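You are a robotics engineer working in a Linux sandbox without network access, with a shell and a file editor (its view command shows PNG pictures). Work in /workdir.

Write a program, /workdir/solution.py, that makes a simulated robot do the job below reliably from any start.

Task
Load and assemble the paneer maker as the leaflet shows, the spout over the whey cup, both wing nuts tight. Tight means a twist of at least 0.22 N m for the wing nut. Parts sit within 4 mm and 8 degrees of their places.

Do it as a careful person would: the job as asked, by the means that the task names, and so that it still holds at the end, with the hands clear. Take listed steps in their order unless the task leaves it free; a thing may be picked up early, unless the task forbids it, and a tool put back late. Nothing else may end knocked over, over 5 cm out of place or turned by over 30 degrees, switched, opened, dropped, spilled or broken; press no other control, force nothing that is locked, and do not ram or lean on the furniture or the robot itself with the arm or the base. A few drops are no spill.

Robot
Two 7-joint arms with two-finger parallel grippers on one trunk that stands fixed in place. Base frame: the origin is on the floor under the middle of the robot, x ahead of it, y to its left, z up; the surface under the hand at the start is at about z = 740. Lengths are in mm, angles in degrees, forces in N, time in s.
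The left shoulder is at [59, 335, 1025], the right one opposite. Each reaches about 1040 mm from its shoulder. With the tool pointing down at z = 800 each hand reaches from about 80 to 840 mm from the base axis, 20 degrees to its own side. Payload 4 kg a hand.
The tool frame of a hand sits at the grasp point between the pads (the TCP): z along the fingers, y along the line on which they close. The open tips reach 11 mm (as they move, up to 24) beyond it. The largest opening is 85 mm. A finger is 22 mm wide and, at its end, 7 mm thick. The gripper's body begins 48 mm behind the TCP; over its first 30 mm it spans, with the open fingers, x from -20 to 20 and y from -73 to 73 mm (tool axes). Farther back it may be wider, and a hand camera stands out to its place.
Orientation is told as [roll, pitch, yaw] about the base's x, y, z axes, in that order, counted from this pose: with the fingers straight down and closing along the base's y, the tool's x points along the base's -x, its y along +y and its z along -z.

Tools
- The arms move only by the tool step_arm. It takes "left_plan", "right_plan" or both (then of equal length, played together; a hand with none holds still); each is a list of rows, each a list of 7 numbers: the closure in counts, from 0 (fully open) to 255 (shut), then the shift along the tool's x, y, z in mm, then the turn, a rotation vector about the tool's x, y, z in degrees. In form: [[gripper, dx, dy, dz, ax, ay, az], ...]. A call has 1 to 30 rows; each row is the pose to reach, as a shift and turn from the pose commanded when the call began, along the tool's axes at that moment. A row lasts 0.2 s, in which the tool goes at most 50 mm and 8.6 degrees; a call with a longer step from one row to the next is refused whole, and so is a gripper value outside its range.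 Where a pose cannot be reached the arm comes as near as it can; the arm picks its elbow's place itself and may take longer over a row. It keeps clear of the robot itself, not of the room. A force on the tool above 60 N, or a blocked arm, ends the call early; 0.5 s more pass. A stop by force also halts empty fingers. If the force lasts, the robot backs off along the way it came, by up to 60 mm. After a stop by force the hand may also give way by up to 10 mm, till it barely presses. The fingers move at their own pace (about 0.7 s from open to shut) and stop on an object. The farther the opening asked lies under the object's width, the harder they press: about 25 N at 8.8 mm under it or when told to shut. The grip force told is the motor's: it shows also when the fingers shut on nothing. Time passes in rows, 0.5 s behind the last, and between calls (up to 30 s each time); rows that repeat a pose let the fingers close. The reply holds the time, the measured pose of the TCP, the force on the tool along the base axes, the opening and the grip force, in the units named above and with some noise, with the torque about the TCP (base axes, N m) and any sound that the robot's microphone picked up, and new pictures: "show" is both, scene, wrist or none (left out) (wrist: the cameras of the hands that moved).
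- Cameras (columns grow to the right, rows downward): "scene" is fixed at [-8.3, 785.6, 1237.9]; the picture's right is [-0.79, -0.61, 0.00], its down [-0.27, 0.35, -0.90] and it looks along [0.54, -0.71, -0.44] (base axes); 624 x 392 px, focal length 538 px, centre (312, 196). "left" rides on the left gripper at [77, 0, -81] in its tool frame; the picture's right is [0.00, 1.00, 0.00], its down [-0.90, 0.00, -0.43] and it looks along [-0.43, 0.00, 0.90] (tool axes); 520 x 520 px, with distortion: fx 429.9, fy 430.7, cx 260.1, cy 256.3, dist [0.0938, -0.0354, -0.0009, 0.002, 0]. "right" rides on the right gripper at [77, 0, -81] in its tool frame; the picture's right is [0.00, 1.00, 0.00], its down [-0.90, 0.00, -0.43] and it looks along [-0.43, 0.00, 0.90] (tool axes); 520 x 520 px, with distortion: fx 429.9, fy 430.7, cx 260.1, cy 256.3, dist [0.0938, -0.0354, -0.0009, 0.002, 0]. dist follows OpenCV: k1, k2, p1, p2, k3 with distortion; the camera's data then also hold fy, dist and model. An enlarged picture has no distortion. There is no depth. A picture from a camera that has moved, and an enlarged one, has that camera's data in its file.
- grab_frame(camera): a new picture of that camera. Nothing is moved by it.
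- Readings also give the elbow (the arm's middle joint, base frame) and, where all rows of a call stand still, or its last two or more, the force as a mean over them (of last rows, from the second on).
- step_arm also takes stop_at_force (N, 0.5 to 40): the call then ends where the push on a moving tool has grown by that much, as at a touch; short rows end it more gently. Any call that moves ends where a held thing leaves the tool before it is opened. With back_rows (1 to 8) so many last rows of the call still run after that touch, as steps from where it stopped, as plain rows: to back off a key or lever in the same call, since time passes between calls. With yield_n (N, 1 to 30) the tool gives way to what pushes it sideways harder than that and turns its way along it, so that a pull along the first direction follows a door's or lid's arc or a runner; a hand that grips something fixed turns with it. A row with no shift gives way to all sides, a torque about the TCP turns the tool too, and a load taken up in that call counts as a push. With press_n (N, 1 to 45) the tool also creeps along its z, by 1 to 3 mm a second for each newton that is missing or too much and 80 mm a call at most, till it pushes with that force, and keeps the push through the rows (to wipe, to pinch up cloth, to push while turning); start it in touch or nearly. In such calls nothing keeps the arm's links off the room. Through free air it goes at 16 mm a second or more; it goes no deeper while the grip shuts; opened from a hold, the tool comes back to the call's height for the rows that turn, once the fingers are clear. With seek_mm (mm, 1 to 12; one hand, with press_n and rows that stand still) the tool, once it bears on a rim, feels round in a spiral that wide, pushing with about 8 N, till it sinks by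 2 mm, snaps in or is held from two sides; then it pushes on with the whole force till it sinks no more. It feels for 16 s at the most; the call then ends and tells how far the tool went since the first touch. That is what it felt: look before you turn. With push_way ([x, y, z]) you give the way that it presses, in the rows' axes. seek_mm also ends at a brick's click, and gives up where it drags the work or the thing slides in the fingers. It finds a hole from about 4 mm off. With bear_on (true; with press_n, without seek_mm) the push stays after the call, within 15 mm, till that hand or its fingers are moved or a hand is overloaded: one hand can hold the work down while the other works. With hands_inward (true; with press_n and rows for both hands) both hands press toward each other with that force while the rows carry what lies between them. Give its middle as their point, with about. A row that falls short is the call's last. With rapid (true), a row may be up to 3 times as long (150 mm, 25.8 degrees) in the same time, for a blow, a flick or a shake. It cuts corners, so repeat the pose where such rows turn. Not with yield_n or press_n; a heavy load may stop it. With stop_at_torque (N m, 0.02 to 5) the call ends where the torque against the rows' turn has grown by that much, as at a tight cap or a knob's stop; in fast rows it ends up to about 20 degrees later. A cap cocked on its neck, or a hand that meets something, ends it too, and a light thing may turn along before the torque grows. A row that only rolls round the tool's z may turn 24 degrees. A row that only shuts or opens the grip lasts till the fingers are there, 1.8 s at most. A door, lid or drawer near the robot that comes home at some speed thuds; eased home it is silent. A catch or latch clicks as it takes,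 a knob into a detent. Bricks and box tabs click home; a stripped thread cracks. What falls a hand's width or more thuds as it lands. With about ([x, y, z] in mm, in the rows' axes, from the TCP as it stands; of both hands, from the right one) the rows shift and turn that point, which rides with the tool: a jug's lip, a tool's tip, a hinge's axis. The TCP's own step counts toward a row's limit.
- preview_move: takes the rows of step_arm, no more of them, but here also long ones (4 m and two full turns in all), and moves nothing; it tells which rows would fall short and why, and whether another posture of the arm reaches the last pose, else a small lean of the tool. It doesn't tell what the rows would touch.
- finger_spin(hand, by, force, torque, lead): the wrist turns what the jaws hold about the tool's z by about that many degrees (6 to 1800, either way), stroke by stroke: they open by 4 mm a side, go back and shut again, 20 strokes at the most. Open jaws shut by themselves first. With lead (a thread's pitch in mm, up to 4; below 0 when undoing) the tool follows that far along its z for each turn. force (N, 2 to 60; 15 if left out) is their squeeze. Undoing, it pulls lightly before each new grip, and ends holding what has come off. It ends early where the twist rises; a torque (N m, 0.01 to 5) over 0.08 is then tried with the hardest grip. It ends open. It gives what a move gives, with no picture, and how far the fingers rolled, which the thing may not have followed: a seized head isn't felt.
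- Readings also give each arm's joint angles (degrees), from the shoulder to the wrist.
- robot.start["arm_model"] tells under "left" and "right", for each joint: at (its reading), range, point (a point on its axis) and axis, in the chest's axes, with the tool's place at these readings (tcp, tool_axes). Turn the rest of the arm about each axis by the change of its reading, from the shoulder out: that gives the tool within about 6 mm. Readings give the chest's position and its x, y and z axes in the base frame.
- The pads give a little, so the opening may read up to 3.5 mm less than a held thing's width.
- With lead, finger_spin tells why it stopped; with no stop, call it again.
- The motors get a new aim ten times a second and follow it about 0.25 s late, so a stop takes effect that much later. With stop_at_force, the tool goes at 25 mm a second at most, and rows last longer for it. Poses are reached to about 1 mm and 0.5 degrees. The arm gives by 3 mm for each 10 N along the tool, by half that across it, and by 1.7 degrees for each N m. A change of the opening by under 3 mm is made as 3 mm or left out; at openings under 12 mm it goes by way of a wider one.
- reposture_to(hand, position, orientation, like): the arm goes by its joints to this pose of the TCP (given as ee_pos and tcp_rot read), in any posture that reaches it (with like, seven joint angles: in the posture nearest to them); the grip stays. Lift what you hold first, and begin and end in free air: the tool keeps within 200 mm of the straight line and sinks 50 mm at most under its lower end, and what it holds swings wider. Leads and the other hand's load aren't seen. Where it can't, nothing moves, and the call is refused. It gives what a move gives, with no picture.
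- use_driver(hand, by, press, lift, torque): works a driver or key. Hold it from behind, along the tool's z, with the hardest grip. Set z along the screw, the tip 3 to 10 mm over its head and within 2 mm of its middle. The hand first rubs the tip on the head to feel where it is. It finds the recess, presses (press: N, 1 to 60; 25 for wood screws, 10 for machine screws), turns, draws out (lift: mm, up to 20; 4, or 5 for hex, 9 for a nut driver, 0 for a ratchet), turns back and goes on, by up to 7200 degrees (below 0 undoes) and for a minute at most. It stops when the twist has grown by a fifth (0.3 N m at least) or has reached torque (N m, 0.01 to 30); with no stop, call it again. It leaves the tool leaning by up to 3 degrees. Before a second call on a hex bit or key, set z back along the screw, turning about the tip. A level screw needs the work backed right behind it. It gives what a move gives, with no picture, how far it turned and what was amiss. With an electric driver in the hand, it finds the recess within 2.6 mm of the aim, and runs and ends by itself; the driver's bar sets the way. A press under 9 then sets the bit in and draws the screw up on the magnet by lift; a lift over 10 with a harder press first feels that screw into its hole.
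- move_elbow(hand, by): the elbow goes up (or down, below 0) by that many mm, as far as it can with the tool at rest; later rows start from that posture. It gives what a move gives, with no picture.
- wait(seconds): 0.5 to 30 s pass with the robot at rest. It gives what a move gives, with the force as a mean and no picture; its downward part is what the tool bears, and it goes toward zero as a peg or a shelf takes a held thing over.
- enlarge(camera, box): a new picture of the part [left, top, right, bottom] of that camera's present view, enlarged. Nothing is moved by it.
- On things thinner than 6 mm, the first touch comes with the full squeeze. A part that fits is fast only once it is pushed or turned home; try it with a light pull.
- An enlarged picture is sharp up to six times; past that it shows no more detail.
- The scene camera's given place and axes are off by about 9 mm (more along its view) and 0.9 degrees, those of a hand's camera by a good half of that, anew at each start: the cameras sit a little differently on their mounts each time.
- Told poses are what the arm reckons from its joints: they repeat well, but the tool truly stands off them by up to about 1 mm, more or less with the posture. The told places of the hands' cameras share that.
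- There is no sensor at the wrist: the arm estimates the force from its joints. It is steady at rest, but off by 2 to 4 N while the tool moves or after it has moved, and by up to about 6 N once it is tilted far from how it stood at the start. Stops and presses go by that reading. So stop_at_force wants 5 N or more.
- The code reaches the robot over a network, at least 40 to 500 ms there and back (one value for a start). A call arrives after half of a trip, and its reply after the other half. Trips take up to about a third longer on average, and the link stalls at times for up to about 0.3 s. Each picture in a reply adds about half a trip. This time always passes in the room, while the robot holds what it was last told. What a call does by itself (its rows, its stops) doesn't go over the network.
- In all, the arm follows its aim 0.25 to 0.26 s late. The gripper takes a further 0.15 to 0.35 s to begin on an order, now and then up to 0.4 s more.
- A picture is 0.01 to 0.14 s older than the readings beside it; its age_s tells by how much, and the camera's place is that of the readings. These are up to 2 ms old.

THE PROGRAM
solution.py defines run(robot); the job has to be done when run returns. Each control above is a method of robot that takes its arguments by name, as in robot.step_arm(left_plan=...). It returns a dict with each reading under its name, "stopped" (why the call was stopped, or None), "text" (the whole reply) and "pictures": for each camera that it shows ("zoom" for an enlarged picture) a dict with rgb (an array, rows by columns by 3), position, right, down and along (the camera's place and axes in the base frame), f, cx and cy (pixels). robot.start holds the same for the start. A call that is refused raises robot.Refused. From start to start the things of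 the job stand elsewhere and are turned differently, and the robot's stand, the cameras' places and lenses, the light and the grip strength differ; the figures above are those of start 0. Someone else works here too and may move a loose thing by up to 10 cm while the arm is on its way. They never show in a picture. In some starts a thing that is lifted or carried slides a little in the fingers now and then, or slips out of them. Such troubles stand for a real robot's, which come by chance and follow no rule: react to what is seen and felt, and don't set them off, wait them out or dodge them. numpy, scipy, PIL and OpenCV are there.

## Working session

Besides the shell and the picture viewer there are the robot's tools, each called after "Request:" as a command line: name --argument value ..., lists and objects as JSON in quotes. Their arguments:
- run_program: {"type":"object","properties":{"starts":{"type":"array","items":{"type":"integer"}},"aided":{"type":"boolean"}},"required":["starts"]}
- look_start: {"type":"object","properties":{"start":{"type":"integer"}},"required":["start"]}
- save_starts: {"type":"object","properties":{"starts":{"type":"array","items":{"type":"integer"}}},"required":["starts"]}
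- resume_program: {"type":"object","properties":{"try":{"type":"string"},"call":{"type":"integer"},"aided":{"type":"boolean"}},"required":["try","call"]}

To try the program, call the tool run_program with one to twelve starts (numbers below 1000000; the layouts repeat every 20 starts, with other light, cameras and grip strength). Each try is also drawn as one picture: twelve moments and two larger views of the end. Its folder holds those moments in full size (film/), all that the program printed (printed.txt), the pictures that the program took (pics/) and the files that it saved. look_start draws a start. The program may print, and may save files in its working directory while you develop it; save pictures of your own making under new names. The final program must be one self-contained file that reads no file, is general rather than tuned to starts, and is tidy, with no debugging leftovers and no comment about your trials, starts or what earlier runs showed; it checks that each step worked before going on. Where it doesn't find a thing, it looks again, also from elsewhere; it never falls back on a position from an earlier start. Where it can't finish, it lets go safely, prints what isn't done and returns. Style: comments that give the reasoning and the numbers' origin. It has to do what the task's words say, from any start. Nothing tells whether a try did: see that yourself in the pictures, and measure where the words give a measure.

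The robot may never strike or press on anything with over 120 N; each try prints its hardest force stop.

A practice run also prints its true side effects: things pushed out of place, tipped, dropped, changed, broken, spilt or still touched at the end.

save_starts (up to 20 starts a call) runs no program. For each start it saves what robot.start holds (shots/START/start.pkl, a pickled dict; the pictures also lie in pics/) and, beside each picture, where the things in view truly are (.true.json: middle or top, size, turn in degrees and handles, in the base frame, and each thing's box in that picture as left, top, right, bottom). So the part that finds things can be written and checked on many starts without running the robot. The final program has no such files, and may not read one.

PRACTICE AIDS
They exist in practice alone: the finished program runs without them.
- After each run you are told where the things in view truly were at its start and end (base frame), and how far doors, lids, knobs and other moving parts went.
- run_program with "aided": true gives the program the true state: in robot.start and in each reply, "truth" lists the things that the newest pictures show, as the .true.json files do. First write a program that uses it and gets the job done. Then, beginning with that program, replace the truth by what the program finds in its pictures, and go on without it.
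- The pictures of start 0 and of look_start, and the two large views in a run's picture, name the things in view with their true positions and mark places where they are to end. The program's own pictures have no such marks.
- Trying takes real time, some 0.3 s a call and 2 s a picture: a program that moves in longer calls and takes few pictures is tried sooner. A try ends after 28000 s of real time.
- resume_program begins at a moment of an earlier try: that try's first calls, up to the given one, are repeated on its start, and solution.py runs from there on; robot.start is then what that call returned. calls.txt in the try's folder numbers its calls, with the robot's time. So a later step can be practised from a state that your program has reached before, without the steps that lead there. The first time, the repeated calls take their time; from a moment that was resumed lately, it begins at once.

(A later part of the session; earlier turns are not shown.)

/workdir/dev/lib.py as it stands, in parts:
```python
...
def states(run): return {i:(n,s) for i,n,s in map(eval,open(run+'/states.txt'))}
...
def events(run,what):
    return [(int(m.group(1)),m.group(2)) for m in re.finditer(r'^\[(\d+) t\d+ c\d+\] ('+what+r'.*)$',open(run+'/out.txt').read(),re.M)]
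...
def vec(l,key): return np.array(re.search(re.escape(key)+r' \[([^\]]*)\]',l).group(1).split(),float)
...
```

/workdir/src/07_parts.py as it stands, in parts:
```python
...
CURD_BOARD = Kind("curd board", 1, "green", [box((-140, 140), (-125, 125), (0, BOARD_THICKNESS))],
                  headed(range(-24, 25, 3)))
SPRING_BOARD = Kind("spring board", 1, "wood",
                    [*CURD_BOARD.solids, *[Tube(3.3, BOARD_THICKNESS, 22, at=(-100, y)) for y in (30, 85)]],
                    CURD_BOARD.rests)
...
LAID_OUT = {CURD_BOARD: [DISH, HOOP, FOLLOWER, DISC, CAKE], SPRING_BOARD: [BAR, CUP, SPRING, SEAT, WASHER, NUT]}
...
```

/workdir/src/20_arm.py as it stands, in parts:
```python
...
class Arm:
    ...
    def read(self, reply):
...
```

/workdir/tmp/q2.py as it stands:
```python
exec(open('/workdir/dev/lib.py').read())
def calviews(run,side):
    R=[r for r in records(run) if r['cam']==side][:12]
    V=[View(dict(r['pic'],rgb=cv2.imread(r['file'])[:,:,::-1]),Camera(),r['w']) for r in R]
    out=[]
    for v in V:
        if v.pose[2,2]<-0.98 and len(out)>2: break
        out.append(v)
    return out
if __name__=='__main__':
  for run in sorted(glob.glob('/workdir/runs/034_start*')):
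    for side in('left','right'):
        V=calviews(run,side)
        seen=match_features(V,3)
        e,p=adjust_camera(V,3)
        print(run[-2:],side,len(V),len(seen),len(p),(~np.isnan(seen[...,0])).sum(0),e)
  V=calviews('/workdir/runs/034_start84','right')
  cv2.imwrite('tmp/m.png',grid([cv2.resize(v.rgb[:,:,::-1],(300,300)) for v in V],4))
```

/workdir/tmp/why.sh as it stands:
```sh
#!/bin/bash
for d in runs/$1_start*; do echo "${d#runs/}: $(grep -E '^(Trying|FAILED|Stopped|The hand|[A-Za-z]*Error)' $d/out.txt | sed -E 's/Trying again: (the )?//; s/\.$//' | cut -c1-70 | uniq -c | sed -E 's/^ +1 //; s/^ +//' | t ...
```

Request:
run_program --starts '[90,84,106,129,175,102,134,126,108,131]'

```text
start 90: the program ran to its end; ended at 1462 s after 834 calls; force stops 0; side effects: none; picture: runs/041_start90/film.png
truly, at the start (base frame, mm): paneer maker base middle [595.0, -44.0, 846.0], turned -18.0 degrees; drip dish middle [737.0, 305.0, 758.0], turned -96.0 degrees; whey cup middle [607.0, -380.0, 762.0], turned -90.0 degrees; drain disc middle [484.0, 399.0, 750.0], turned 135.0 degrees; cake of curd middle [615.0, 412.0, 755.0], turned 48.0 degrees; drain disc middle [491.0, 307.0, 754.0], turned 157.0 degrees; cake of curd middle [598.0, 277.0, 758.0], turned -102.0 degrees; cheese hoop middle [731.0, 192.0, 781.0], turned -178.0 degrees; follower middle [517.0, 228.0, 768.0], turned -101.0 degrees; press bar middle [712.0, -310.0, 757.0], turned -90.0 degrees; spring seat middle [761.0, -262.0, 752.0], turned -179.0 degrees; press spring middle [544.0, -223.0, 765.0], turned 55.0 degrees; thick washer middle [458.0, -279.0, 742.0], turned 172.0 degrees; spring seat middle [562.0, -318.0, 754.0], turned -160.0 degrees; press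 spring middle [644.0, -314.0, 765.0], turned -80.0 degrees; thick washer middle [655.0, -241.0, 752.0], turned 13.0 degrees
truly, at the end (base frame, mm): paneer maker base middle [595.0, -44.0, 846.0], turned -18.0 degrees; drip dish middle [599.0, -31.0, 798.0], turned -19.0 degrees; whey cup middle [575.0, -100.0, 774.0], turned -34.0 degrees; drain disc middle [603.0, -21.0, 822.0], turned 135.0 degrees; cake of curd middle [602.0, -21.0, 834.0], turned -28.0 degrees; drain disc middle [602.0, -21.0, 798.0], turned 117.0 degrees; cake of curd middle [603.0, -22.0, 810.0], turned -170.0 degrees; cheese hoop middle [602.0, -20.0, 825.0], turned 145.0 degrees; follower middle [602.0, -20.0, 860.0], turned -134.0 degrees; press bar middle [603.0, -20.0, 886.0], turned 162.0 degrees; spring seat middle [527.0, 5.0, 897.0], turned -75.0 degrees; press spring middle [527.0, 5.0, 916.0], turned 78.0 degrees; thick washer middle [526.0, 5.0, 933.0], turned -163.0 degrees; spring seat middle [679.0, -45.0, 897.0], turned 81.0 degrees; press spring middle [678.0, -45.0, 916.0], turned -65.0 degrees; thick washer middle [679.0, -45.0, 933.0], turned -111.0 degrees
0 retries; The paneer maker is loaded and assembled, and both wing nuts are tight.

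start 84: the program ran to its end; ended at 1774 s after 833 calls; force stops 0; side effects: none; picture: runs/041_start84/film.png
truly, at the start (base frame, mm): paneer maker base middle [645.0, 73.0, 846.0], turned -1.0 degrees; drip dish middle [815.0, 496.0, 758.0], turned -8.0 degrees; whey cup middle [638.0, -278.0, 762.0], turned -171.0 degrees; drain disc middle [773.0, 246.0, 751.0], turned -45.0 degrees; cake of curd middle [669.0, 465.0, 758.0], turned -90.0 degrees; drain disc middle [557.0, 375.0, 754.0], turned -94.0 degrees; cake of curd middle [533.0, 247.0, 754.0], turned 24.0 degrees; cheese hoop middle [756.0, 379.0, 781.0], turned -113.0 degrees; follower middle [591.0, 486.0, 768.0], turned -142.0 degrees; press bar middle [798.0, -241.0, 757.0], turned 86.0 degrees; spring seat middle [724.0, -266.0, 754.0], turned -55.0 degrees; press spring middle [567.0, -125.0, 765.0], turned -90.0 degrees; thick washer middle [567.0, -248.0, 752.0], turned -132.0 degrees; spring seat middle [701.0, -173.0, 754.0], turned 167.0 degrees; press spring middle [539.0, -162.0, 765.0], turned 102.0 degrees; thick washer middle [701.0, -120.0, 752.0], turned 91.0 degrees
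truly, at the end (base frame, mm): paneer maker base middle [645.0, 72.0, 846.0], turned -2.0 degrees; drip dish middle [645.0, 86.0, 798.0], turned -3.0 degrees; whey cup middle [643.0, 14.0, 774.0], turned -114.0 degrees; drain disc middle [645.0, 98.0, 822.0], turned -23.0 degrees; cake of curd middle [646.0, 97.0, 810.0], turned -158.0 degrees; drain disc middle [645.0, 97.0, 798.0], turned -163.0 degrees; cake of curd middle [646.0, 99.0, 834.0], turned 39.0 degrees; cheese hoop middle [645.0, 98.0, 825.0], turned -152.0 degrees; follower middle [645.0, 98.0, 860.0], turned 168.0 degrees; press bar middle [645.0, 97.0, 886.0], turned -2.0 degrees; spring seat middle [565.0, 99.0, 897.0], turned 147.0 degrees; press spring middle [566.0, 100.0, 916.0], turned 162.0 degrees; thick washer middle [566.0, 100.0, 933.0], turned 169.0 degrees; spring seat middle [726.0, 96.0, 897.0], turned -128.0 degrees; press spring middle [726.0, 95.0, 916.0], turned 51.0 degrees; thick washer middle [725.0, 95.0, 933.0], turned 97.0 degrees
0 retries; The paneer maker is loaded and assembled, and both wing nuts are tight.

start 106: the program ran to its end; ended at 1747 s after 892 calls; force stops 0; side effects: none; picture: runs/041_start106/film.png
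truly, at the start (base frame, mm): paneer maker base middle [693.0, -137.0, 846.0], turned 16.0 degrees; drip dish middle [740.0, 309.0, 758.0], turned -171.0 degrees; whey cup middle [697.0, -496.0, 762.0], turned -88.0 degrees; drain disc middle [824.0, 165.0, 750.0], turned -165.0 degrees; cake of curd middle [637.0, 311.0, 755.0], turned 80.0 degrees; drain disc middle [563.0, 165.0, 754.0], turned -85.0 degrees; cake of curd middle [669.0, 63.0, 758.0], turned -3.0 degrees; cheese hoop middle [812.0, 58.0, 777.0], turned -109.0 degrees; follower middle [516.0, 64.0, 764.0], turned 164.0 degrees; press bar middle [790.0, -470.0, 757.0], turned 89.0 degrees; spring seat middle [724.0, -351.0, 754.0], turned 82.0 degrees; press spring middle [651.0, -449.0, 765.0], turned 64.0 degrees; thick washer middle [657.0, -362.0, 752.0], turned -178.0 degrees; spring seat middle [714.0, -411.0, 754.0], turned 12.0 degrees; press spring middle [508.0, -434.0, 748.0], turned -82.0 degrees; thick washer middle [576.0, -334.0, 752.0], turned -4.0 degrees
truly, at the end (base frame, mm): paneer maker base middle [693.0, -137.0, 846.0], turned 16.0 degrees; drip dish middle [688.0, -124.0, 798.0], turned 16.0 degrees; whey cup middle [708.0, -192.0, 774.0], turned -102.0 degrees; drain disc middle [686.0, -110.0, 822.0], turned 128.0 degrees; cake of curd middle [686.0, -110.0, 834.0], turned -23.0 degrees; drain disc middle [686.0, -110.0, 798.0], turned -59.0 degrees; cake of curd middle [686.0, -112.0, 810.0], turned 73.0 degrees; cheese hoop middle [686.0, -111.0, 825.0], turned -162.0 degrees; follower middle [686.0, -111.0, 860.0], turned -52.0 degrees; press bar middle [685.0, -113.0, 886.0], turned -164.0 degrees; spring seat middle [763.0, -91.0, 897.0], turned 142.0 degrees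; press spring middle [609.0, -135.0, 916.0], turned 98.0 degrees; thick washer middle [763.0, -90.0, 933.0], turned 154.0 degrees; spring seat middle [609.0, -135.0, 897.0], turned 39.0 degrees; press spring middle [763.0, -90.0, 916.0], turned 62.0 degrees; thick washer middle [609.0, -136.0, 933.0], turned 57.0 degrees
0 retries; The paneer maker is loaded and assembled, and both wing nuts are tight.

start 129: the program ran to its end; ended at 1935 s after 901 calls; force stops 0; side effects: none; picture: runs/041_start129/film.png
truly, at the start (base frame, mm): paneer maker base middle [526.0, -88.0, 846.0], turned -177.0 degrees; drip dish middle [666.0, 347.0, 757.0], turned -150.0 degrees; whey cup middle [499.0, -389.0, 762.0], turned -177.0 degrees; drain disc middle [518.0, 105.0, 754.0], turned 139.0 degrees; cake of curd middle [497.0, 300.0, 758.0], turned -90.0 degrees; drain disc middle [417.0, 218.0, 754.0], turned -90.0 degrees; cake of curd middle [567.0, 226.0, 758.0], turned 79.0 degrees; cheese hoop middle [632.0, 118.0, 781.0], turned -118.0 degrees; follower middle [401.0, 105.0, 768.0], turned 170.0 degrees; press bar middle [614.0, -360.0, 757.0], turned -90.0 degrees; spring seat middle [475.0, -323.0, 754.0], turned -147.0 degrees; press spring middle [523.0, -267.0, 765.0], turned 116.0 degrees; thick washer middle [380.0, -341.0, 752.0], turned -180.0 degrees; spring seat middle [566.0, -372.0, 754.0], turned 10.0 degrees; press spring middle [366.0, -419.0, 755.0], turned 121.0 degrees; thick washer middle [520.0, -328.0, 752.0], turned -13.0 degrees
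truly, at the end (base frame, mm): paneer maker base middle [526.0, -88.0, 846.0], turned -177.0 degrees; drip dish middle [527.0, -102.0, 798.0], turned -173.0 degrees; whey cup middle [523.0, -30.0, 774.0], turned -121.0 degrees; drain disc middle [528.0, -114.0, 822.0], turned 113.0 degrees; cake of curd middle [528.0, -114.0, 834.0], turned -134.0 degrees; drain disc middle [528.0, -113.0, 798.0], turned -119.0 degrees; cake of curd middle [528.0, -113.0, 810.0], turned -25.0 degrees; cheese hoop middle [528.0, -114.0, 825.0], turned -141.0 degrees; follower middle [528.0, -114.0, 860.0], turned 178.0 degrees; press bar middle [527.0, -113.0, 886.0], turned 4.0 degrees; spring seat middle [447.0, -117.0, 897.0], turned -119.0 degrees; press spring middle [607.0, -108.0, 916.0], turned 138.0 degrees; thick washer middle [607.0, -109.0, 933.0], turned 122.0 degrees; spring seat middle [607.0, -108.0, 897.0], turned 41.0 degrees; press spring middle [447.0, -117.0, 916.0], turned 165.0 degrees; wing nut middle [447.0, -117.0, 946.0], turned 144.0 degrees
4 retries; The paneer maker is loaded and assembled, and both wing nuts are tight.

start 175: the program ran to its end; ended at 1258 s after 612 calls; force stops 0; side effects: none; picture: runs/041_start175/film.png
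truly, at the start (base frame, mm): paneer maker base middle [597.0, 6.0, 846.0], turned -15.0 degrees; drip dish middle [707.0, 342.0, 758.0], turned -94.0 degrees; whey cup middle [589.0, -381.0, 762.0], turned 166.0 degrees; drain disc middle [469.0, 406.0, 754.0], turned -29.0 degrees; cake of curd middle [564.0, 410.0, 758.0], turned 126.0 degrees; drain disc middle [433.0, 209.0, 754.0], turned -31.0 degrees; cake of curd middle [545.0, 294.0, 758.0], turned -92.0 degrees; cheese hoop middle [666.0, 234.0, 781.0], turned -96.0 degrees; follower middle [538.0, 221.0, 768.0], turned 107.0 degrees; press bar middle [709.0, -389.0, 757.0], turned 127.0 degrees; spring seat middle [505.0, -233.0, 754.0], turned -38.0 degrees; press spring middle [549.0, -244.0, 765.0], turned 159.0 degrees; thick washer middle [617.0, -227.0, 752.0], turned 122.0 degrees; spring seat middle [540.0, -310.0, 754.0], turned 105.0 degrees; press spring middle [516.0, -364.0, 765.0], turned 72.0 degrees; thick washer middle [589.0, -274.0, 752.0], turned -88.0 degrees
truly, at the end (base frame, mm): paneer maker base middle [597.0, 6.0, 846.0], turned -15.0 degrees; drip dish middle [600.0, 19.0, 798.0], turned -15.0 degrees; whey cup middle [582.0, -50.0, 774.0], turned -157.0 degrees; drain disc middle [602.0, 29.0, 822.0], turned -87.0 degrees; cake of curd middle [604.0, 29.0, 810.0], turned 47.0 degrees; drain disc middle [603.0, 29.0, 798.0], turned 25.0 degrees; cake of curd middle [603.0, 28.0, 834.0], turned -78.0 degrees; cheese hoop middle [603.0, 29.0, 825.0], turned -132.0 degrees; follower middle [603.0, 29.0, 860.0], turned 79.0 degrees; press bar middle [603.0, 31.0, 886.0], turned 165.0 degrees; spring seat middle [526.0, 51.0, 897.0], turned -12.0 degrees; press spring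 middle [681.0, 9.0, 916.0], turned -130.0 degrees; thick washer middle [616.0, -228.0, 752.0], turned 121.0 degrees; spring seat middle [681.0, 9.0, 897.0], turned -158.0 degrees; press spring middle [526.0, 51.0, 916.0], turned 104.0 degrees; thick washer middle [681.0, 9.0, 933.0], turned 5.0 degrees
14 retries; Stopped, as the thick washer could not be fitted. Not done: fitting a thick washer, fitting a wing nut, fitting a wing nut, tightening a wing nut, tig

start 102: the program ran to its end; ended at 1754 s after 816 calls; force stops 0; side effects: none; picture: runs/041_start102/film.png
truly, at the start (base frame, mm): paneer maker base middle [491.0, -82.0, 846.0], turned 2.0 degrees; drip dish middle [622.0, 322.0, 758.0], turned -65.0 degrees; whey cup middle [507.0, -430.0, 762.0], turned -90.0 degrees; drain disc middle [397.0, 340.0, 754.0], turned -130.0 degrees; cake of curd middle [500.0, 229.0, 758.0], turned -174.0 degrees; drain disc middle [427.0, 207.0, 754.0], turned 77.0 degrees; cake of curd middle [675.0, 137.0, 754.0], turned -8.0 degrees; cheese hoop middle [587.0, 125.0, 781.0], turned -4.0 degrees; follower middle [489.0, 124.0, 768.0], turned 151.0 degrees; press bar middle [612.0, -360.0, 757.0], turned -90.0 degrees; spring seat middle [392.0, -453.0, 754.0], turned 161.0 degrees; press spring middle [449.0, -445.0, 765.0], turned -125.0 degrees; thick washer middle [394.0, -311.0, 752.0], turned 164.0 degrees; spring seat middle [437.0, -320.0, 754.0], turned -90.0 degrees; press spring middle [524.0, -368.0, 765.0], turned -169.0 degrees; thick washer middle [542.0, -330.0, 752.0], turned -90.0 degrees
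truly, at the end (base frame, mm): paneer maker base middle [496.0, -85.0, 846.0], turned 4.0 degrees; drip dish middle [496.0, -71.0, 798.0], turned 5.0 degrees; whey cup middle [500.0, -143.0, 774.0], turned -4.0 degrees; cake of curd middle [497.0, -61.0, 810.0], turned 74.0 degrees; drain disc middle [496.0, -60.0, 798.0], turned -23.0 degrees; cake of curd middle [498.0, -60.0, 834.0], turned -36.0 degrees; cheese hoop middle [497.0, -60.0, 825.0], turned -27.0 degrees; follower middle [497.0, -60.0, 860.0], turned 137.0 degrees; press bar middle [495.0, -60.0, 886.0], turned 4.0 degrees; spring seat middle [415.0, -65.0, 897.0], turned -156.0 degrees; press spring middle [416.0, -65.0, 916.0], turned -79.0 degrees; thick washer middle [415.0, -65.0, 933.0], turned 174.0 degrees; spring seat middle [574.0, -54.0, 897.0], turned -69.0 degrees; press spring middle [574.0, -54.0, 916.0], turned -132.0 degrees; thick washer middle [575.0, -54.0, 933.0], turned -61.0 degrees; wing nut middle [414.0, -65.0, 946.0], turned 106.0 degrees
0 retries; The paneer maker is loaded and assembled, and both wing nuts are tight.

start 134: the program ran to its end; ended at 1857 s after 938 calls; force stops 0; side effects: none; picture: runs/041_start134/film.png
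truly, at the start (base frame, mm): paneer maker base middle [577.0, 16.0, 846.0], turned 149.0 degrees; drip dish middle [703.0, 452.0, 755.0], turned 149.0 degrees; whey cup middle [413.0, -170.0, 758.0], turned 108.0 degrees; drain disc middle [571.0, 212.0, 754.0], turned -56.0 degrees; cake of curd middle [537.0, 424.0, 758.0], turned 33.0 degrees; drain disc middle [469.0, 346.0, 754.0], turned -101.0 degrees; cake of curd middle [547.0, 331.0, 758.0], turned -101.0 degrees; cheese hoop middle [684.0, 272.0, 781.0], turned 110.0 degrees; follower middle [458.0, 229.0, 768.0], turned -106.0 degrees; press bar middle [662.0, -260.0, 757.0], turned -90.0 degrees; spring seat middle [520.0, -166.0, 754.0], turned 149.0 degrees; press spring middle [412.0, -291.0, 755.0], turned -131.0 degrees; thick washer middle [413.0, -235.0, 742.0], turned 34.0 degrees; spring seat middle [545.0, -232.0, 754.0], turned -23.0 degrees; press spring middle [615.0, -194.0, 765.0], turned -86.0 degrees; thick washer middle [713.0, -180.0, 749.0], turned 93.0 degrees
truly, at the end (base frame, mm): paneer maker base middle [577.0, 16.0, 846.0], turned 149.0 degrees; drip dish middle [570.0, 3.0, 798.0], turned 148.0 degrees; whey cup middle [608.0, 66.0, 774.0], turned 140.0 degrees; drain disc middle [566.0, -4.0, 822.0], turned -105.0 degrees; cake of curd middle [567.0, -4.0, 834.0], turned -42.0 degrees; drain disc middle [565.0, -4.0, 798.0], turned 163.0 degrees; cake of curd middle [566.0, -5.0, 810.0], turned 168.0 degrees; cheese hoop middle [566.0, -3.0, 825.0], turned 53.0 degrees; follower middle [568.0, -3.0, 860.0], turned -153.0 degrees; press bar middle [564.0, -6.0, 886.0], turned 149.0 degrees; spring seat middle [633.0, -46.0, 897.0], turned 166.0 degrees; press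 spring middle [495.0, 36.0, 916.0], turned -165.0 degrees; thick washer middle [495.0, 36.0, 933.0], turned -1.0 degrees; spring seat middle [496.0, 35.0, 897.0], turned 13.0 degrees; press spring middle [633.0, -47.0, 916.0], turned -53.0 degrees; thick washer middle [632.0, -47.0, 933.0], turned 171.0 degrees
20 retries; Stopped, as the wing nut could not be fitted. Not done: fitting a wing nut, tightening a wing nut, tightening a wing nut.

start 126: the program ran to its end; ended at 2271 s after 1707 calls; force stops 0; side effects: pp spring1 on the floor; picture: runs/041_start126/film.png
truly, at the start (base frame, mm): paneer maker base middle [693.0, -137.0, 846.0], turned 16.0 degrees; drip dish middle [740.0, 309.0, 758.0], turned -171.0 degrees; whey cup middle [697.0, -496.0, 762.0], turned -88.0 degrees; drain disc middle [824.0, 165.0, 750.0], turned -165.0 degrees; cake of curd middle [637.0, 311.0, 755.0], turned 80.0 degrees; drain disc middle [563.0, 165.0, 754.0], turned -85.0 degrees; cake of curd middle [669.0, 63.0, 758.0], turned -3.0 degrees; cheese hoop middle [812.0, 58.0, 777.0], turned -109.0 degrees; follower middle [516.0, 64.0, 764.0], turned 164.0 degrees; press bar middle [790.0, -470.0, 757.0], turned 89.0 degrees; spring seat middle [724.0, -351.0, 754.0], turned 82.0 degrees; press spring middle [651.0, -449.0, 765.0], turned 64.0 degrees; thick washer middle [657.0, -362.0, 752.0], turned -178.0 degrees; spring seat middle [714.0, -411.0, 754.0], turned 12.0 degrees; press spring middle [508.0, -434.0, 748.0], turned -82.0 degrees; thick washer middle [576.0, -334.0, 752.0], turned -4.0 degrees
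truly, at the end (base frame, mm): paneer maker base middle [692.0, -129.0, 846.0], turned 16.0 degrees; drip dish middle [689.0, -116.0, 798.0], turned 16.0 degrees; whey cup middle [708.0, -185.0, 774.0], turned -103.0 degrees; drain disc middle [687.0, -103.0, 822.0], turned 137.0 degrees; cake of curd middle [684.0, -103.0, 834.0], turned -25.0 degrees; drain disc middle [686.0, -105.0, 798.0], turned -65.0 degrees; cake of curd middle [686.0, -104.0, 810.0], turned -70.0 degrees; cheese hoop middle [686.0, -104.0, 825.0], turned -158.0 degrees; follower middle [685.0, -103.0, 860.0], turned -58.0 degrees; press bar middle [686.0, -104.0, 886.0], turned -164.0 degrees; spring seat middle [609.0, -126.0, 897.0], turned 110.0 degrees; press spring middle [762.0, -82.0, 916.0], turned 47.0 degrees; thick washer middle [657.0, -362.0, 752.0], turned -178.0 degrees; spring seat middle [763.0, -82.0, 897.0], turned 3.0 degrees; press spring middle [242.0, -263.0, 8.0], turned 84.0 degrees; thick washer middle [576.0, -334.0, 752.0], turned -4.0 degrees
15 retries; Stopped, as the press spring could not be fitted. Not done: fitting a press spring, fitting a thick washer, fitting a thick washer, fitting a wing nut

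start 108: the program ran to its end; ended at 1665 s after 903 calls; force stops 0; side effects: none; picture: runs/041_start108/film.png
truly, at the start (base frame, mm): paneer maker base middle [427.0, -3.0, 846.0], turned -11.0 degrees; drip dish middle [609.0, 386.0, 758.0], turned -92.0 degrees; whey cup middle [457.0, -330.0, 762.0], turned -90.0 degrees; drain disc middle [334.0, 264.0, 754.0], turned -177.0 degrees; cake of curd middle [373.0, 458.0, 758.0], turned 83.0 degrees; drain disc middle [336.0, 350.0, 753.0], turned -141.0 degrees; cake of curd middle [580.0, 297.0, 758.0], turned 89.0 degrees; cheese hoop middle [456.0, 457.0, 781.0], turned -16.0 degrees; follower middle [411.0, 217.0, 768.0], turned 50.0 degrees; press bar middle [519.0, -355.0, 757.0], turned -92.0 degrees; spring seat middle [454.0, -187.0, 754.0], turned -1.0 degrees; press spring middle [331.0, -183.0, 765.0], turned 159.0 degrees; thick washer middle [598.0, -186.0, 752.0], turned 116.0 degrees; spring seat middle [520.0, -180.0, 754.0], turned -150.0 degrees; press spring middle [623.0, -312.0, 748.0], turned -95.0 degrees; thick washer middle [394.0, -208.0, 752.0], turned -24.0 degrees
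truly, at the end (base frame, mm): paneer maker base middle [427.0, -3.0, 846.0], turned -11.0 degrees; drip dish middle [431.0, 11.0, 798.0], turned -10.0 degrees; whey cup middle [416.0, -59.0, 774.0], turned -28.0 degrees; cake of curd middle [433.0, 21.0, 810.0], turned 31.0 degrees; cheese hoop middle [432.0, 23.0, 825.0], turned -74.0 degrees; follower middle [432.0, 22.0, 860.0], turned 29.0 degrees; press bar middle [433.0, 22.0, 886.0], turned -11.0 degrees; spring seat middle [353.0, 38.0, 897.0], turned -55.0 degrees; press spring middle [510.0, 6.0, 916.0], turned -132.0 degrees; thick washer middle [511.0, 6.0, 933.0], turned 136.0 degrees; spring seat middle [511.0, 6.0, 897.0], turned -130.0 degrees; press spring middle [353.0, 38.0, 916.0], turned 106.0 degrees; thick washer middle [354.0, 38.0, 933.0], turned -79.0 degrees; wing nut middle [354.0, 37.0, 946.0], turned 13.0 degrees; wing nut middle [511.0, 6.0, 946.0], turned 172.0 degrees; spring board middle [467.0, -260.0, 751.0], turned -90.0 degrees
2 retries; The paneer maker is loaded and assembled, and both wing nuts are tight.

start 131: the program ran to its end; ended at 1627 s after 869 calls; force stops 0; side effects: none; picture: runs/041_start131/film.png
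truly, at the start (base frame, mm): paneer maker base middle [552.0, 2.0, 846.0], turned 155.0 degrees; drip dish middle [671.0, 330.0, 756.0], turned -153.0 degrees; whey cup middle [515.0, -341.0, 762.0], turned 8.0 degrees; drain disc middle [508.0, 376.0, 754.0], turned -154.0 degrees; cake of curd middle [372.0, 258.0, 757.0], turned -101.0 degrees; drain disc middle [369.0, 154.0, 753.0], turned -11.0 degrees; cake of curd middle [497.0, 275.0, 758.0], turned -92.0 degrees; cheese hoop middle [601.0, 187.0, 781.0], turned -106.0 degrees; follower middle [455.0, 195.0, 768.0], turned -92.0 degrees; press bar middle [612.0, -310.0, 757.0], turned -90.0 degrees; spring seat middle [480.0, -266.0, 754.0], turned 68.0 degrees; press spring middle [386.0, -400.0, 765.0], turned -86.0 degrees; thick washer middle [425.0, -262.0, 752.0], turned -178.0 degrees; spring seat middle [656.0, -380.0, 754.0], turned 9.0 degrees; press spring middle [362.0, -296.0, 755.0], turned 19.0 degrees; thick washer middle [506.0, -225.0, 752.0], turned 91.0 degrees
truly, at the end (base frame, mm): paneer maker base middle [552.0, 2.0, 846.0], turned 155.0 degrees; drip dish middle [546.0, -11.0, 798.0], turned 156.0 degrees; whey cup middle [576.0, 55.0, 774.0], turned 44.0 degrees; drain disc middle [542.0, -22.0, 798.0], turned 117.0 degrees; cake of curd middle [541.0, -23.0, 834.0], turned 135.0 degrees; drain disc middle [542.0, -23.0, 822.0], turned 132.0 degrees; cake of curd middle [542.0, -24.0, 810.0], turned -169.0 degrees; cheese hoop middle [542.0, -23.0, 825.0], turned -146.0 degrees; follower middle [543.0, -23.0, 860.0], turned -131.0 degrees; press bar middle [542.0, -21.0, 886.0], turned 155.0 degrees; spring seat middle [469.0, 12.0, 897.0], turned 96.0 degrees; press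 spring middle [614.0, -55.0, 916.0], turned -92.0 degrees; thick washer middle [469.0, 12.0, 933.0], turned -167.0 degrees; spring seat middle [614.0, -54.0, 897.0], turned 42.0 degrees; press spring middle [468.0, 12.0, 916.0], turned 0.0 degrees; thick washer middle [614.0, -53.0, 933.0], turned 104.0 degrees
2 retries; The paneer maker is loaded and assembled, and both wing nuts are tight.
```

```bash
cd /workdir; tmp/why.sh 041 | cut -c1-330; echo; sed -n '/===== 13/,$p' runs/041_start175/out.txt | cut -c1-150 | head -24; grep "washer s=" runs/041_start175/out.txt | head -2;  echo; sed -n '/===== 15/,$p' runs/041_start134/out.txt | cut -c1-150 | grep -v "^Trying" | head -24;  grep "nut s=" runs/041_start134/out.txt | head -2; echo; sed -n '/===== 12/,$p' runs/041_start126/out.txt | cut -c1-170 | head -22
```

```text
041_start102: 
041_start106: 
041_start108: cheese hoop is not in the fingers;wing nut is not in the fingers;
041_start126: jaws closed to 15 mm, which is not the spring seat;spring seat is not where it seemed to be;press spring is not in the fingers;12 no press spring is to be seen;Stopped, as the press spring could not be fitted. Not done: fitting a ;
041_start129: press bar is not in the fingers;press bar is no longer where it was;jaws closed to 2 mm, which is not the press bar;press bar is not where it seemed to be;
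041_start131: wing nut does not go into its place;wing nut is not in the fingers;
041_start134: drip dish is no longer where it was;drip dish does not sit right;fingers met something 9 mm short of the drip dish;fingers met something 3 mm short of the drip dish;drip dish does not sit right;follower does not sit right;2 wing nut is not in the fingers;there is no way to take the wing nut;5 wing nut is not where 
041_start175: 3 jaws closed to 12 mm, which is not the thick washer;jaws closed to 10 mm, which is not the thick washer;10 jaws closed to 12 mm, which is not the thick washer;Stopped, as the thick washer could not be fitted. Not done: fitting a ;
041_start84: 
041_start90: 

[416 t877 c57] step ===== 13 thick washer
[420 t885 c57] examine thick washer s=0.78 [ 587.8 -274.9  754.4] tilt 0 moved [-0.37 -0.01 -0.12] gap 1.9
[420 t885 c58] plan right cost 1.8 direct  H [-7.54  0.   25.14] lean 10 tilts 10 10 sweep 6.0
[423 t892 c58] pregrasp s=0.78 [-0.1   0.08 -0.01] q [-24.  48. -41.  94.  33.  44.  24.]
[425 t898 c58] grip left 0.0 w 12.4 g 0.2 miss [0.32 0.12 2.53] F [-2.1  2.   2.2]
Trying again: the jaws closed to 12 mm, which is not the thick washer.
[432 t909 c58] examine thick washer s=0.69 [ 588.  -274.1  754.2] tilt 0 moved [ 0.25  0.76 -0.21] gap 1.7
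[432 t909 c59] plan right cost 1.8 direct  H [-7.54  0.   25.14] lean 10 tilts 10 10 sweep 6.0
[435 t916 c59] pregrasp s=0.86 [-0.43 -0.23 -0.  ] q [ 10.  40.  -2.  94.  15.  40. -67.]
[437 t921 c59] grip left 0.0 w 12.4 g 0.1 miss [0.61 0.37 2.94] F [-1.2  2.8  3.8]
Trying again: the jaws closed to 12 mm, which is not the thick washer.
[444 t932 c59] examine thick washer s=0.76 [ 587.6 -275.5  754.7] tilt 0 moved [-0.45 -1.42  0.53] gap 2.2
[444 t932 c60] plan right cost 1.8 direct  H [-7.54  0.   25.14] lean 10 tilts 10 10 sweep 6.0
[447 t938 c60] pregrasp s=0.86 [-0.37  0.15 -0.01] q [ 12.  42.   1.  91.  13.  46. -82.]
[449 t943 c60] grip left 0.0 w 21.2 g 27.6 miss [0.34 0.34 0.31] F [-0.2  2.   1.3]
[454 t952 c60] hold thick washer s=0.69 d [-0.85  0.29 -0.01] r [-0.   -0.22 -0.  ]
[454 t952 c60] goal s= 0.84 d(tool) [0.36 0.3  1.37] q [ 22.  54. -25.  34.  21.  85.  -5.]
[456 t958 c60] lower (0, 0) left 0.0 of 22.0 miss [ 0.22 -0.21  1.89] F [0.3 2.  3.6] 
[465 t970 c60] base right s=0.40 [596.96   5.56 740.01] moved [1.1  0.68 0.  ] 0.01
[465 t970 c61] inspect thick washer s=0.80 off [-0.75  0.22  2.82] tilt 0.0
[465 t970 c61] step ===== 14 thick washer
[469 t978 c61] examine thick washer s=0.82 [ 616.2 -227.8  754.7] tilt 0 moved [-0.39  0.38  0.47] gap 2.2
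[469 t978 c61] plan right cost 0.0 direct  H [-0.    0.   25.18] lean 0 tilts 0 0 sweep 6.0
[472 t983 c62] pregrasp s=0.75 [-0.23 -0.11 -0.01] q [  1.  49. -17.  78.  15.  56. -12.]
     thick washer s=0.68 [ 588.1 -274.9  754.5] tilt 4 gap 1.2
     thick washer s=0.67 [ 616.6 -228.1  754.2] tilt 4 gap 1.0

[584 t1096 c132] step ===== 15 wing nut
[587 t1102 c133] elbow (np.float64(93.43043436839491), array([-28.7,  46.9, -41.1,  80.4,  12. ,  60.9,  82.1]))
[590 t1105 c134] examine wing nut s=0.54 [ 591.1 -276.4  757.5] tilt 91 moved [-2.39  1.14 -0.11] gap -0.1
[590 t1105 c140] plan right cost 1.8 ASIDE side13 H [ 0.41 -8.5  18.85] lean 90 tilts 3 2 sweep 6.0
[593 t1118 c140] pregrasp s=0.61 [ 0.04 -0.53 -0.01] q [ 15.  46.  18.  83. -18.  56.  -8.]
[595 t1123 c140] grip left 0.0 w 18.4 g 17.7 miss [ 0.48 -0.41 -0.33] F [-1.2  0.7  1.2]
[610 t1136 c158] survey [ 441. -213.  871.]
     wing nut s=0.47 [ 581.5 -354.7  757.8] tilt 90 gap 0.1
     wing nut s=0.43 [ 474.  -204.7  759.2] tilt 6 gap -1.5
[614 t1160 c159] examine wing nut s=0.49 [ 579.1 -354.   757.8] tilt 91 moved [-2.38  0.77 -0.02] gap 0.2
[614 t1160 c165] plan right cost 2.1 ASIDE side13 H [ 0.41 -8.5  18.85] lean 90 tilts 3 2 sweep 6.0
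[617 t1170 c165] pregrasp s=0.60 [ 0.14 -0.24 -0.  ] q [ 19.  49.  39.  86. -33.  60.  27.]
[619 t1175 c165] grip left 0.0 w 18.0 g 17.9 miss [0.31 0.4  0.06] F [-1.6  1.4  0.1]
[622 t1181 c165] hold wing nut s=0.57 d [ 0.29 -0.62  0.01] r [-0.3   0.06 -0.36]
[624 t1184 c165] lower (0, 0) left 0.0 of 2 miss [ 0.77 -0.06  0.8 ] F [-1.4  2.2  0.6] 
[631 t1193 c166] examine wing nut s=0.55 [ 441.9 -304.1  757.7] tilt 90 moved [ 0.96 -0.22  0.05] gap 0.1
[631 t1193 c167] plan right cost 9.8 direct  H [-6.38  0.   25.96] lean 60 tilts 36 60 sweep 6.0
[634 t1202 c167] pregrasp s=0.60 [-0.77  0.33  0.01] q [  1.  42.  44. 133. -81.  65.  24.]
[636 t1207 c167] grip left 0.0 w 39.6 g 34.2 miss [ 0.02 -0.44 -0.06] F [-2.5  3.3  0.3]
[651 t1219 c178] survey [ 442. -303.  904.]
     wing nut s=0.49 [ 473.8 -203.7  758.7] tilt 1 gap -1.3
     wing nut s=0.22 [ 469.6 -217.9  755.6] tilt 55 gap -4.6
[655 t1237 c180] examine wing nut s=0.39 [ 473.8 -204.6  759.6] tilt 0 moved [-0.01 -0.9   0.91] gap -0.2
[655 t1237 c180] plan right cost 7.0 direct  H [-7.   -0.   33.68] lean 0 tilts 6 0 sweep 4.0
     wing nut s=0.51 [ 593.5 -277.5  757.6] tilt 91 gap -0.1
     wing nut s=0.47 [ 581.5 -354.7  757.8] tilt 90 gap 0.1

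[475 t945 c71] step ===== 12 press spring
[487 t952 c73] survey [ 653. -222.  935.]
[499 t962 c75] survey [ 671. -404.  751.]
[511 t972 c77] survey [ 693. -128.  846.]
[524 t987 c79] survey [665. 175. 745.]
[537 t1002 c81] survey [ 672. -554.  753.]
[550 t1017 c82] survey [663. 325. 743.]
[563 t1031 c84] survey [ 821. -404.  751.]
[576 t1046 c86] survey [815. 175. 745.]
Trying again: no press spring is to be seen.
[589 t1060 c87] survey [ 653. -222.  935.]
[601 t1070 c89] survey [ 670. -404.  751.]
[613 t1081 c91] survey [ 693. -128.  846.]
[626 t1096 c93] survey [665. 175. 745.]
[639 t1110 c95] survey [ 672. -554.  753.]
[654 t1130 c97] survey [663. 325. 743.]
[667 t1144 c98] survey [ 820. -404.  751.]
[680 t1159 c100] survey [815. 175. 745.]
Trying again: no press spring is to be seen.
[693 t1174 c102] survey [ 653. -222.  935.]
[705 t1184 c104] survey [ 670. -405.  751.]
[717 t1194 c106] survey [ 693. -128.  846.]
```

```bash
cd /workdir && export OMP_NUM_THREADS=1 OPENBLAS_NUM_THREADS=1 && cat > tmp/cals.py <<'E'
exec(open('/workdir/dev/lib.py').read())
for run in sorted(glob.glob('/workdir/runs/%s_start*'%sys.argv[1])):
    if not os.path.exists(run+'/states.txt'): continue
    ex=events(run,'examine')
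    for i,c in enumerate(states(run)[0][1]['cal']):
        names=[k.name for k in LAID_OUT[[CURD_BOARD,SPRING_BOARD][i]]]
        g=[float(l.split()[-1]) for n,l in ex if any(k in l for k in names)]
        z=[vec(l,'off')[2] for n,l in events(run,'inspect') if any(k in l for k in names)]
        h=[vec(l,' d')[0] for n,l in events(run,'hold') if any(k in l for k in names)]
        print(run.split('start')[1],'lr'[i],np.round(c[0],1),'adv %.1f'%(c[3] if len(c)>3 else 0),'ez %.1f'%c[1][2],np.round(c[4:],2),'gap %.1f+-%.1f'%(np.median(g or [0]),np.std(g or [0])),'insp z %.1f'%np.median(z or [0]),'hold x %.1f'%np.median(h or [0]))
E
python tmp/cals.py 041; python tmp/q4.py 041_start175:right 041_start134:left | grep -v array | cut -c1-150
```

```text
102 l [ 0.  -0.2  1.3] adv 0.5 ez 2.5 [[-0.05  0.14]] gap -0.8+-0.4 insp z -0.5 hold x -0.7
102 r [ 0.2 -0.8  0. ] adv 0.3 ez -6.6 [[-0.07  0.15]] gap -1.6+-0.7 insp z -0.5 hold x -0.8
106 l [0.1 0.1 1.1] adv 10.1 ez -22.6 [[ 0.01 -0.08]] gap -0.1+-0.6 insp z 0.2 hold x -0.0
106 r [ 0.5 -0.7 -0.7] adv -0.1 ez -3.4 [[ 0.08 -0.14]] gap -0.3+-0.6 insp z 0.6 hold x 0.4
108 l [-0.8 -0.3  1. ] adv 0.1 ez 7.1 [[-0.    0.02]] gap -0.7+-0.3 insp z -0.3 hold x -0.4
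108 r [-1.1  0.1 -0.6] adv -0.1 ez 4.5 [[-0.07  0.03]] gap -0.9+-0.5 insp z 0.1 hold x -0.0
126 l [-0.5 -0.4  0.9] adv -0.0 ez 0.8 [[-0.01  0.06]] gap -0.3+-0.4 insp z 0.1 hold x 0.2
126 r [-1.4 -0.2 -0.4] adv 0.3 ez 4.6 [[-0.01  0.05]] gap -0.5+-0.3 insp z 0.6 hold x -0.3
129 l [-0.6  0.6  1.3] adv 0.5 ez 6.6 [[0.05 0.01]] gap -1.3+-0.5 insp z -0.7 hold x -0.4
129 r [-0.2  0.9 -0.2] adv 0.6 ez 1.1 [[ 0.03 -0.03]] gap -1.3+-3.5 insp z -0.6 hold x -0.5
131 l [-1.   0.1  1.1] adv 0.2 ez -6.8 [[-0.03  0.12]] gap -0.7+-0.7 insp z 0.0 hold x -0.3
131 r [-0.8  0.6 -0.5] adv 0.1 ez 9.7 [[0.01 0.07]] gap 0.4+-0.4 insp z 1.1 hold x -0.2
134 l [0.4 0.5 1. ] adv 0.0 ez -0.5 [[ 0.01 -0.06]] gap -2.1+-0.8 insp z -2.1 hold x 0.2
134 r [ 1.2  0.1 -0.8] adv -0.3 ez 8.4 [[-0.01 -0.06]] gap -0.3+-3.4 insp z 0.7 hold x 0.3
175 l [0.1 0.3 0.8] adv 0.0 ez 0.6 [[ 0.01 -0.09]] gap -0.6+-0.4 insp z -0.1 hold x -0.2
175 r [ 1.9  0.1 -2.9] adv -2.6 ez 6.6 [[ 0.06 -0.15]] gap 2.0+-0.3 insp z 2.6 hold x -0.8
84 l [0.3 0.1 1. ] adv 0.1 ez -6.7 [[-0.03  0.04]] gap -0.7+-0.7 insp z -0.5 hold x -0.2
84 r [ 0.5 -0.3 -0.1] adv 6.8 ez -19.0 [[-0.03  0.01]] gap -0.9+-1.7 insp z -0.0 hold x -0.2
90 l [-0.9 -0.1  1. ] adv 0.1 ez -1.8 [[-0.02  0.07]] gap -0.3+-0.9 insp z -0.1 hold x -0.1
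90 r [-1.1  0.3 -1. ] adv -0.2 ez -11.0 [[-0.25  0.12]] gap 0.3+-0.5 insp z 1.0 hold x 0.4
041_start175:right offset [ 1.88  0.12 -2.95] f [442.0, 442.0] [260.4 255.5]
[-1.21  8.13  6.63 -0.18 -0.17 -0.31  0.   -0.   -0.   -0.  ] res 0.173 240
[[-0.02 -0.09 -0.01  0.02  0.    0.01]
 [-0.02 -0.1   0.05  0.01  0.   -0.02]
 [ 0.13 -0.09  0.02  0.02  0.02 -0.  ]
 [-0.1   0.01 -0.03 -0.   -0.03  0.  ]
 [-0.06 -0.04  0.07 -0.01  0.    0.  ]
 [ 0.07  0.07 -0.01 -0.01  0.01  0.  ]
 [ 0.06  0.1   0.02  0.01 -0.    0.  ]
 [-0.08  0.16 -0.11 -0.04  0.    0.  ]]
f [-1.19  8.14  6.76 -0.18 -0.17 -0.3   0.1  -0.   -0.   -0.  ] [0.9  0.17] res 0.174 241
fck [-1.18  8.17  6.63 -0.2  -0.14 -0.3  -0.06 -0.23 -0.18 -0.  ] [0.95 0.21] res 0.174 242
041_start134:left offset [0.38 0.53 1.04] f [442.0, 442.0] [260.4 255.5]
[ 2.88 -1.8  -0.5  -0.4  -0.56 -0.27 -0.    0.   -0.   -0.  ] res 0.171 389
[[-0.12  0.07  0.2  -0.01 -0.02 -0.03]
 [ 0.11 -0.11  0.3   0.03  0.03 -0.05]
 [-0.28 -0.44 -0.59  0.06 -0.06  0.03]
 [ 0.19 -0.8   0.03  0.15  0.02  0.02]
 [ 0.61 -0.21 -0.32  0.07  0.11  0.01]
 [-0.19  0.36  0.3  -0.11 -0.03 -0.05]
 [ 0.04  0.6  -0.11 -0.07  0.    0.02]
 [-0.21  0.4   0.06 -0.17 -0.03  0.03]]
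f [ 2.89 -1.81 -0.97 -0.42 -0.56 -0.26 -0.46  0.   -0.   -0.  ] [0.99 0.13] res 0.169 388
fck [ 2.82 -1.76 -1.07 -0.45 -0.57 -0.29 -0.56  0.09 -0.24 -0.01] [0.99 0.13] res 0.170 390
```

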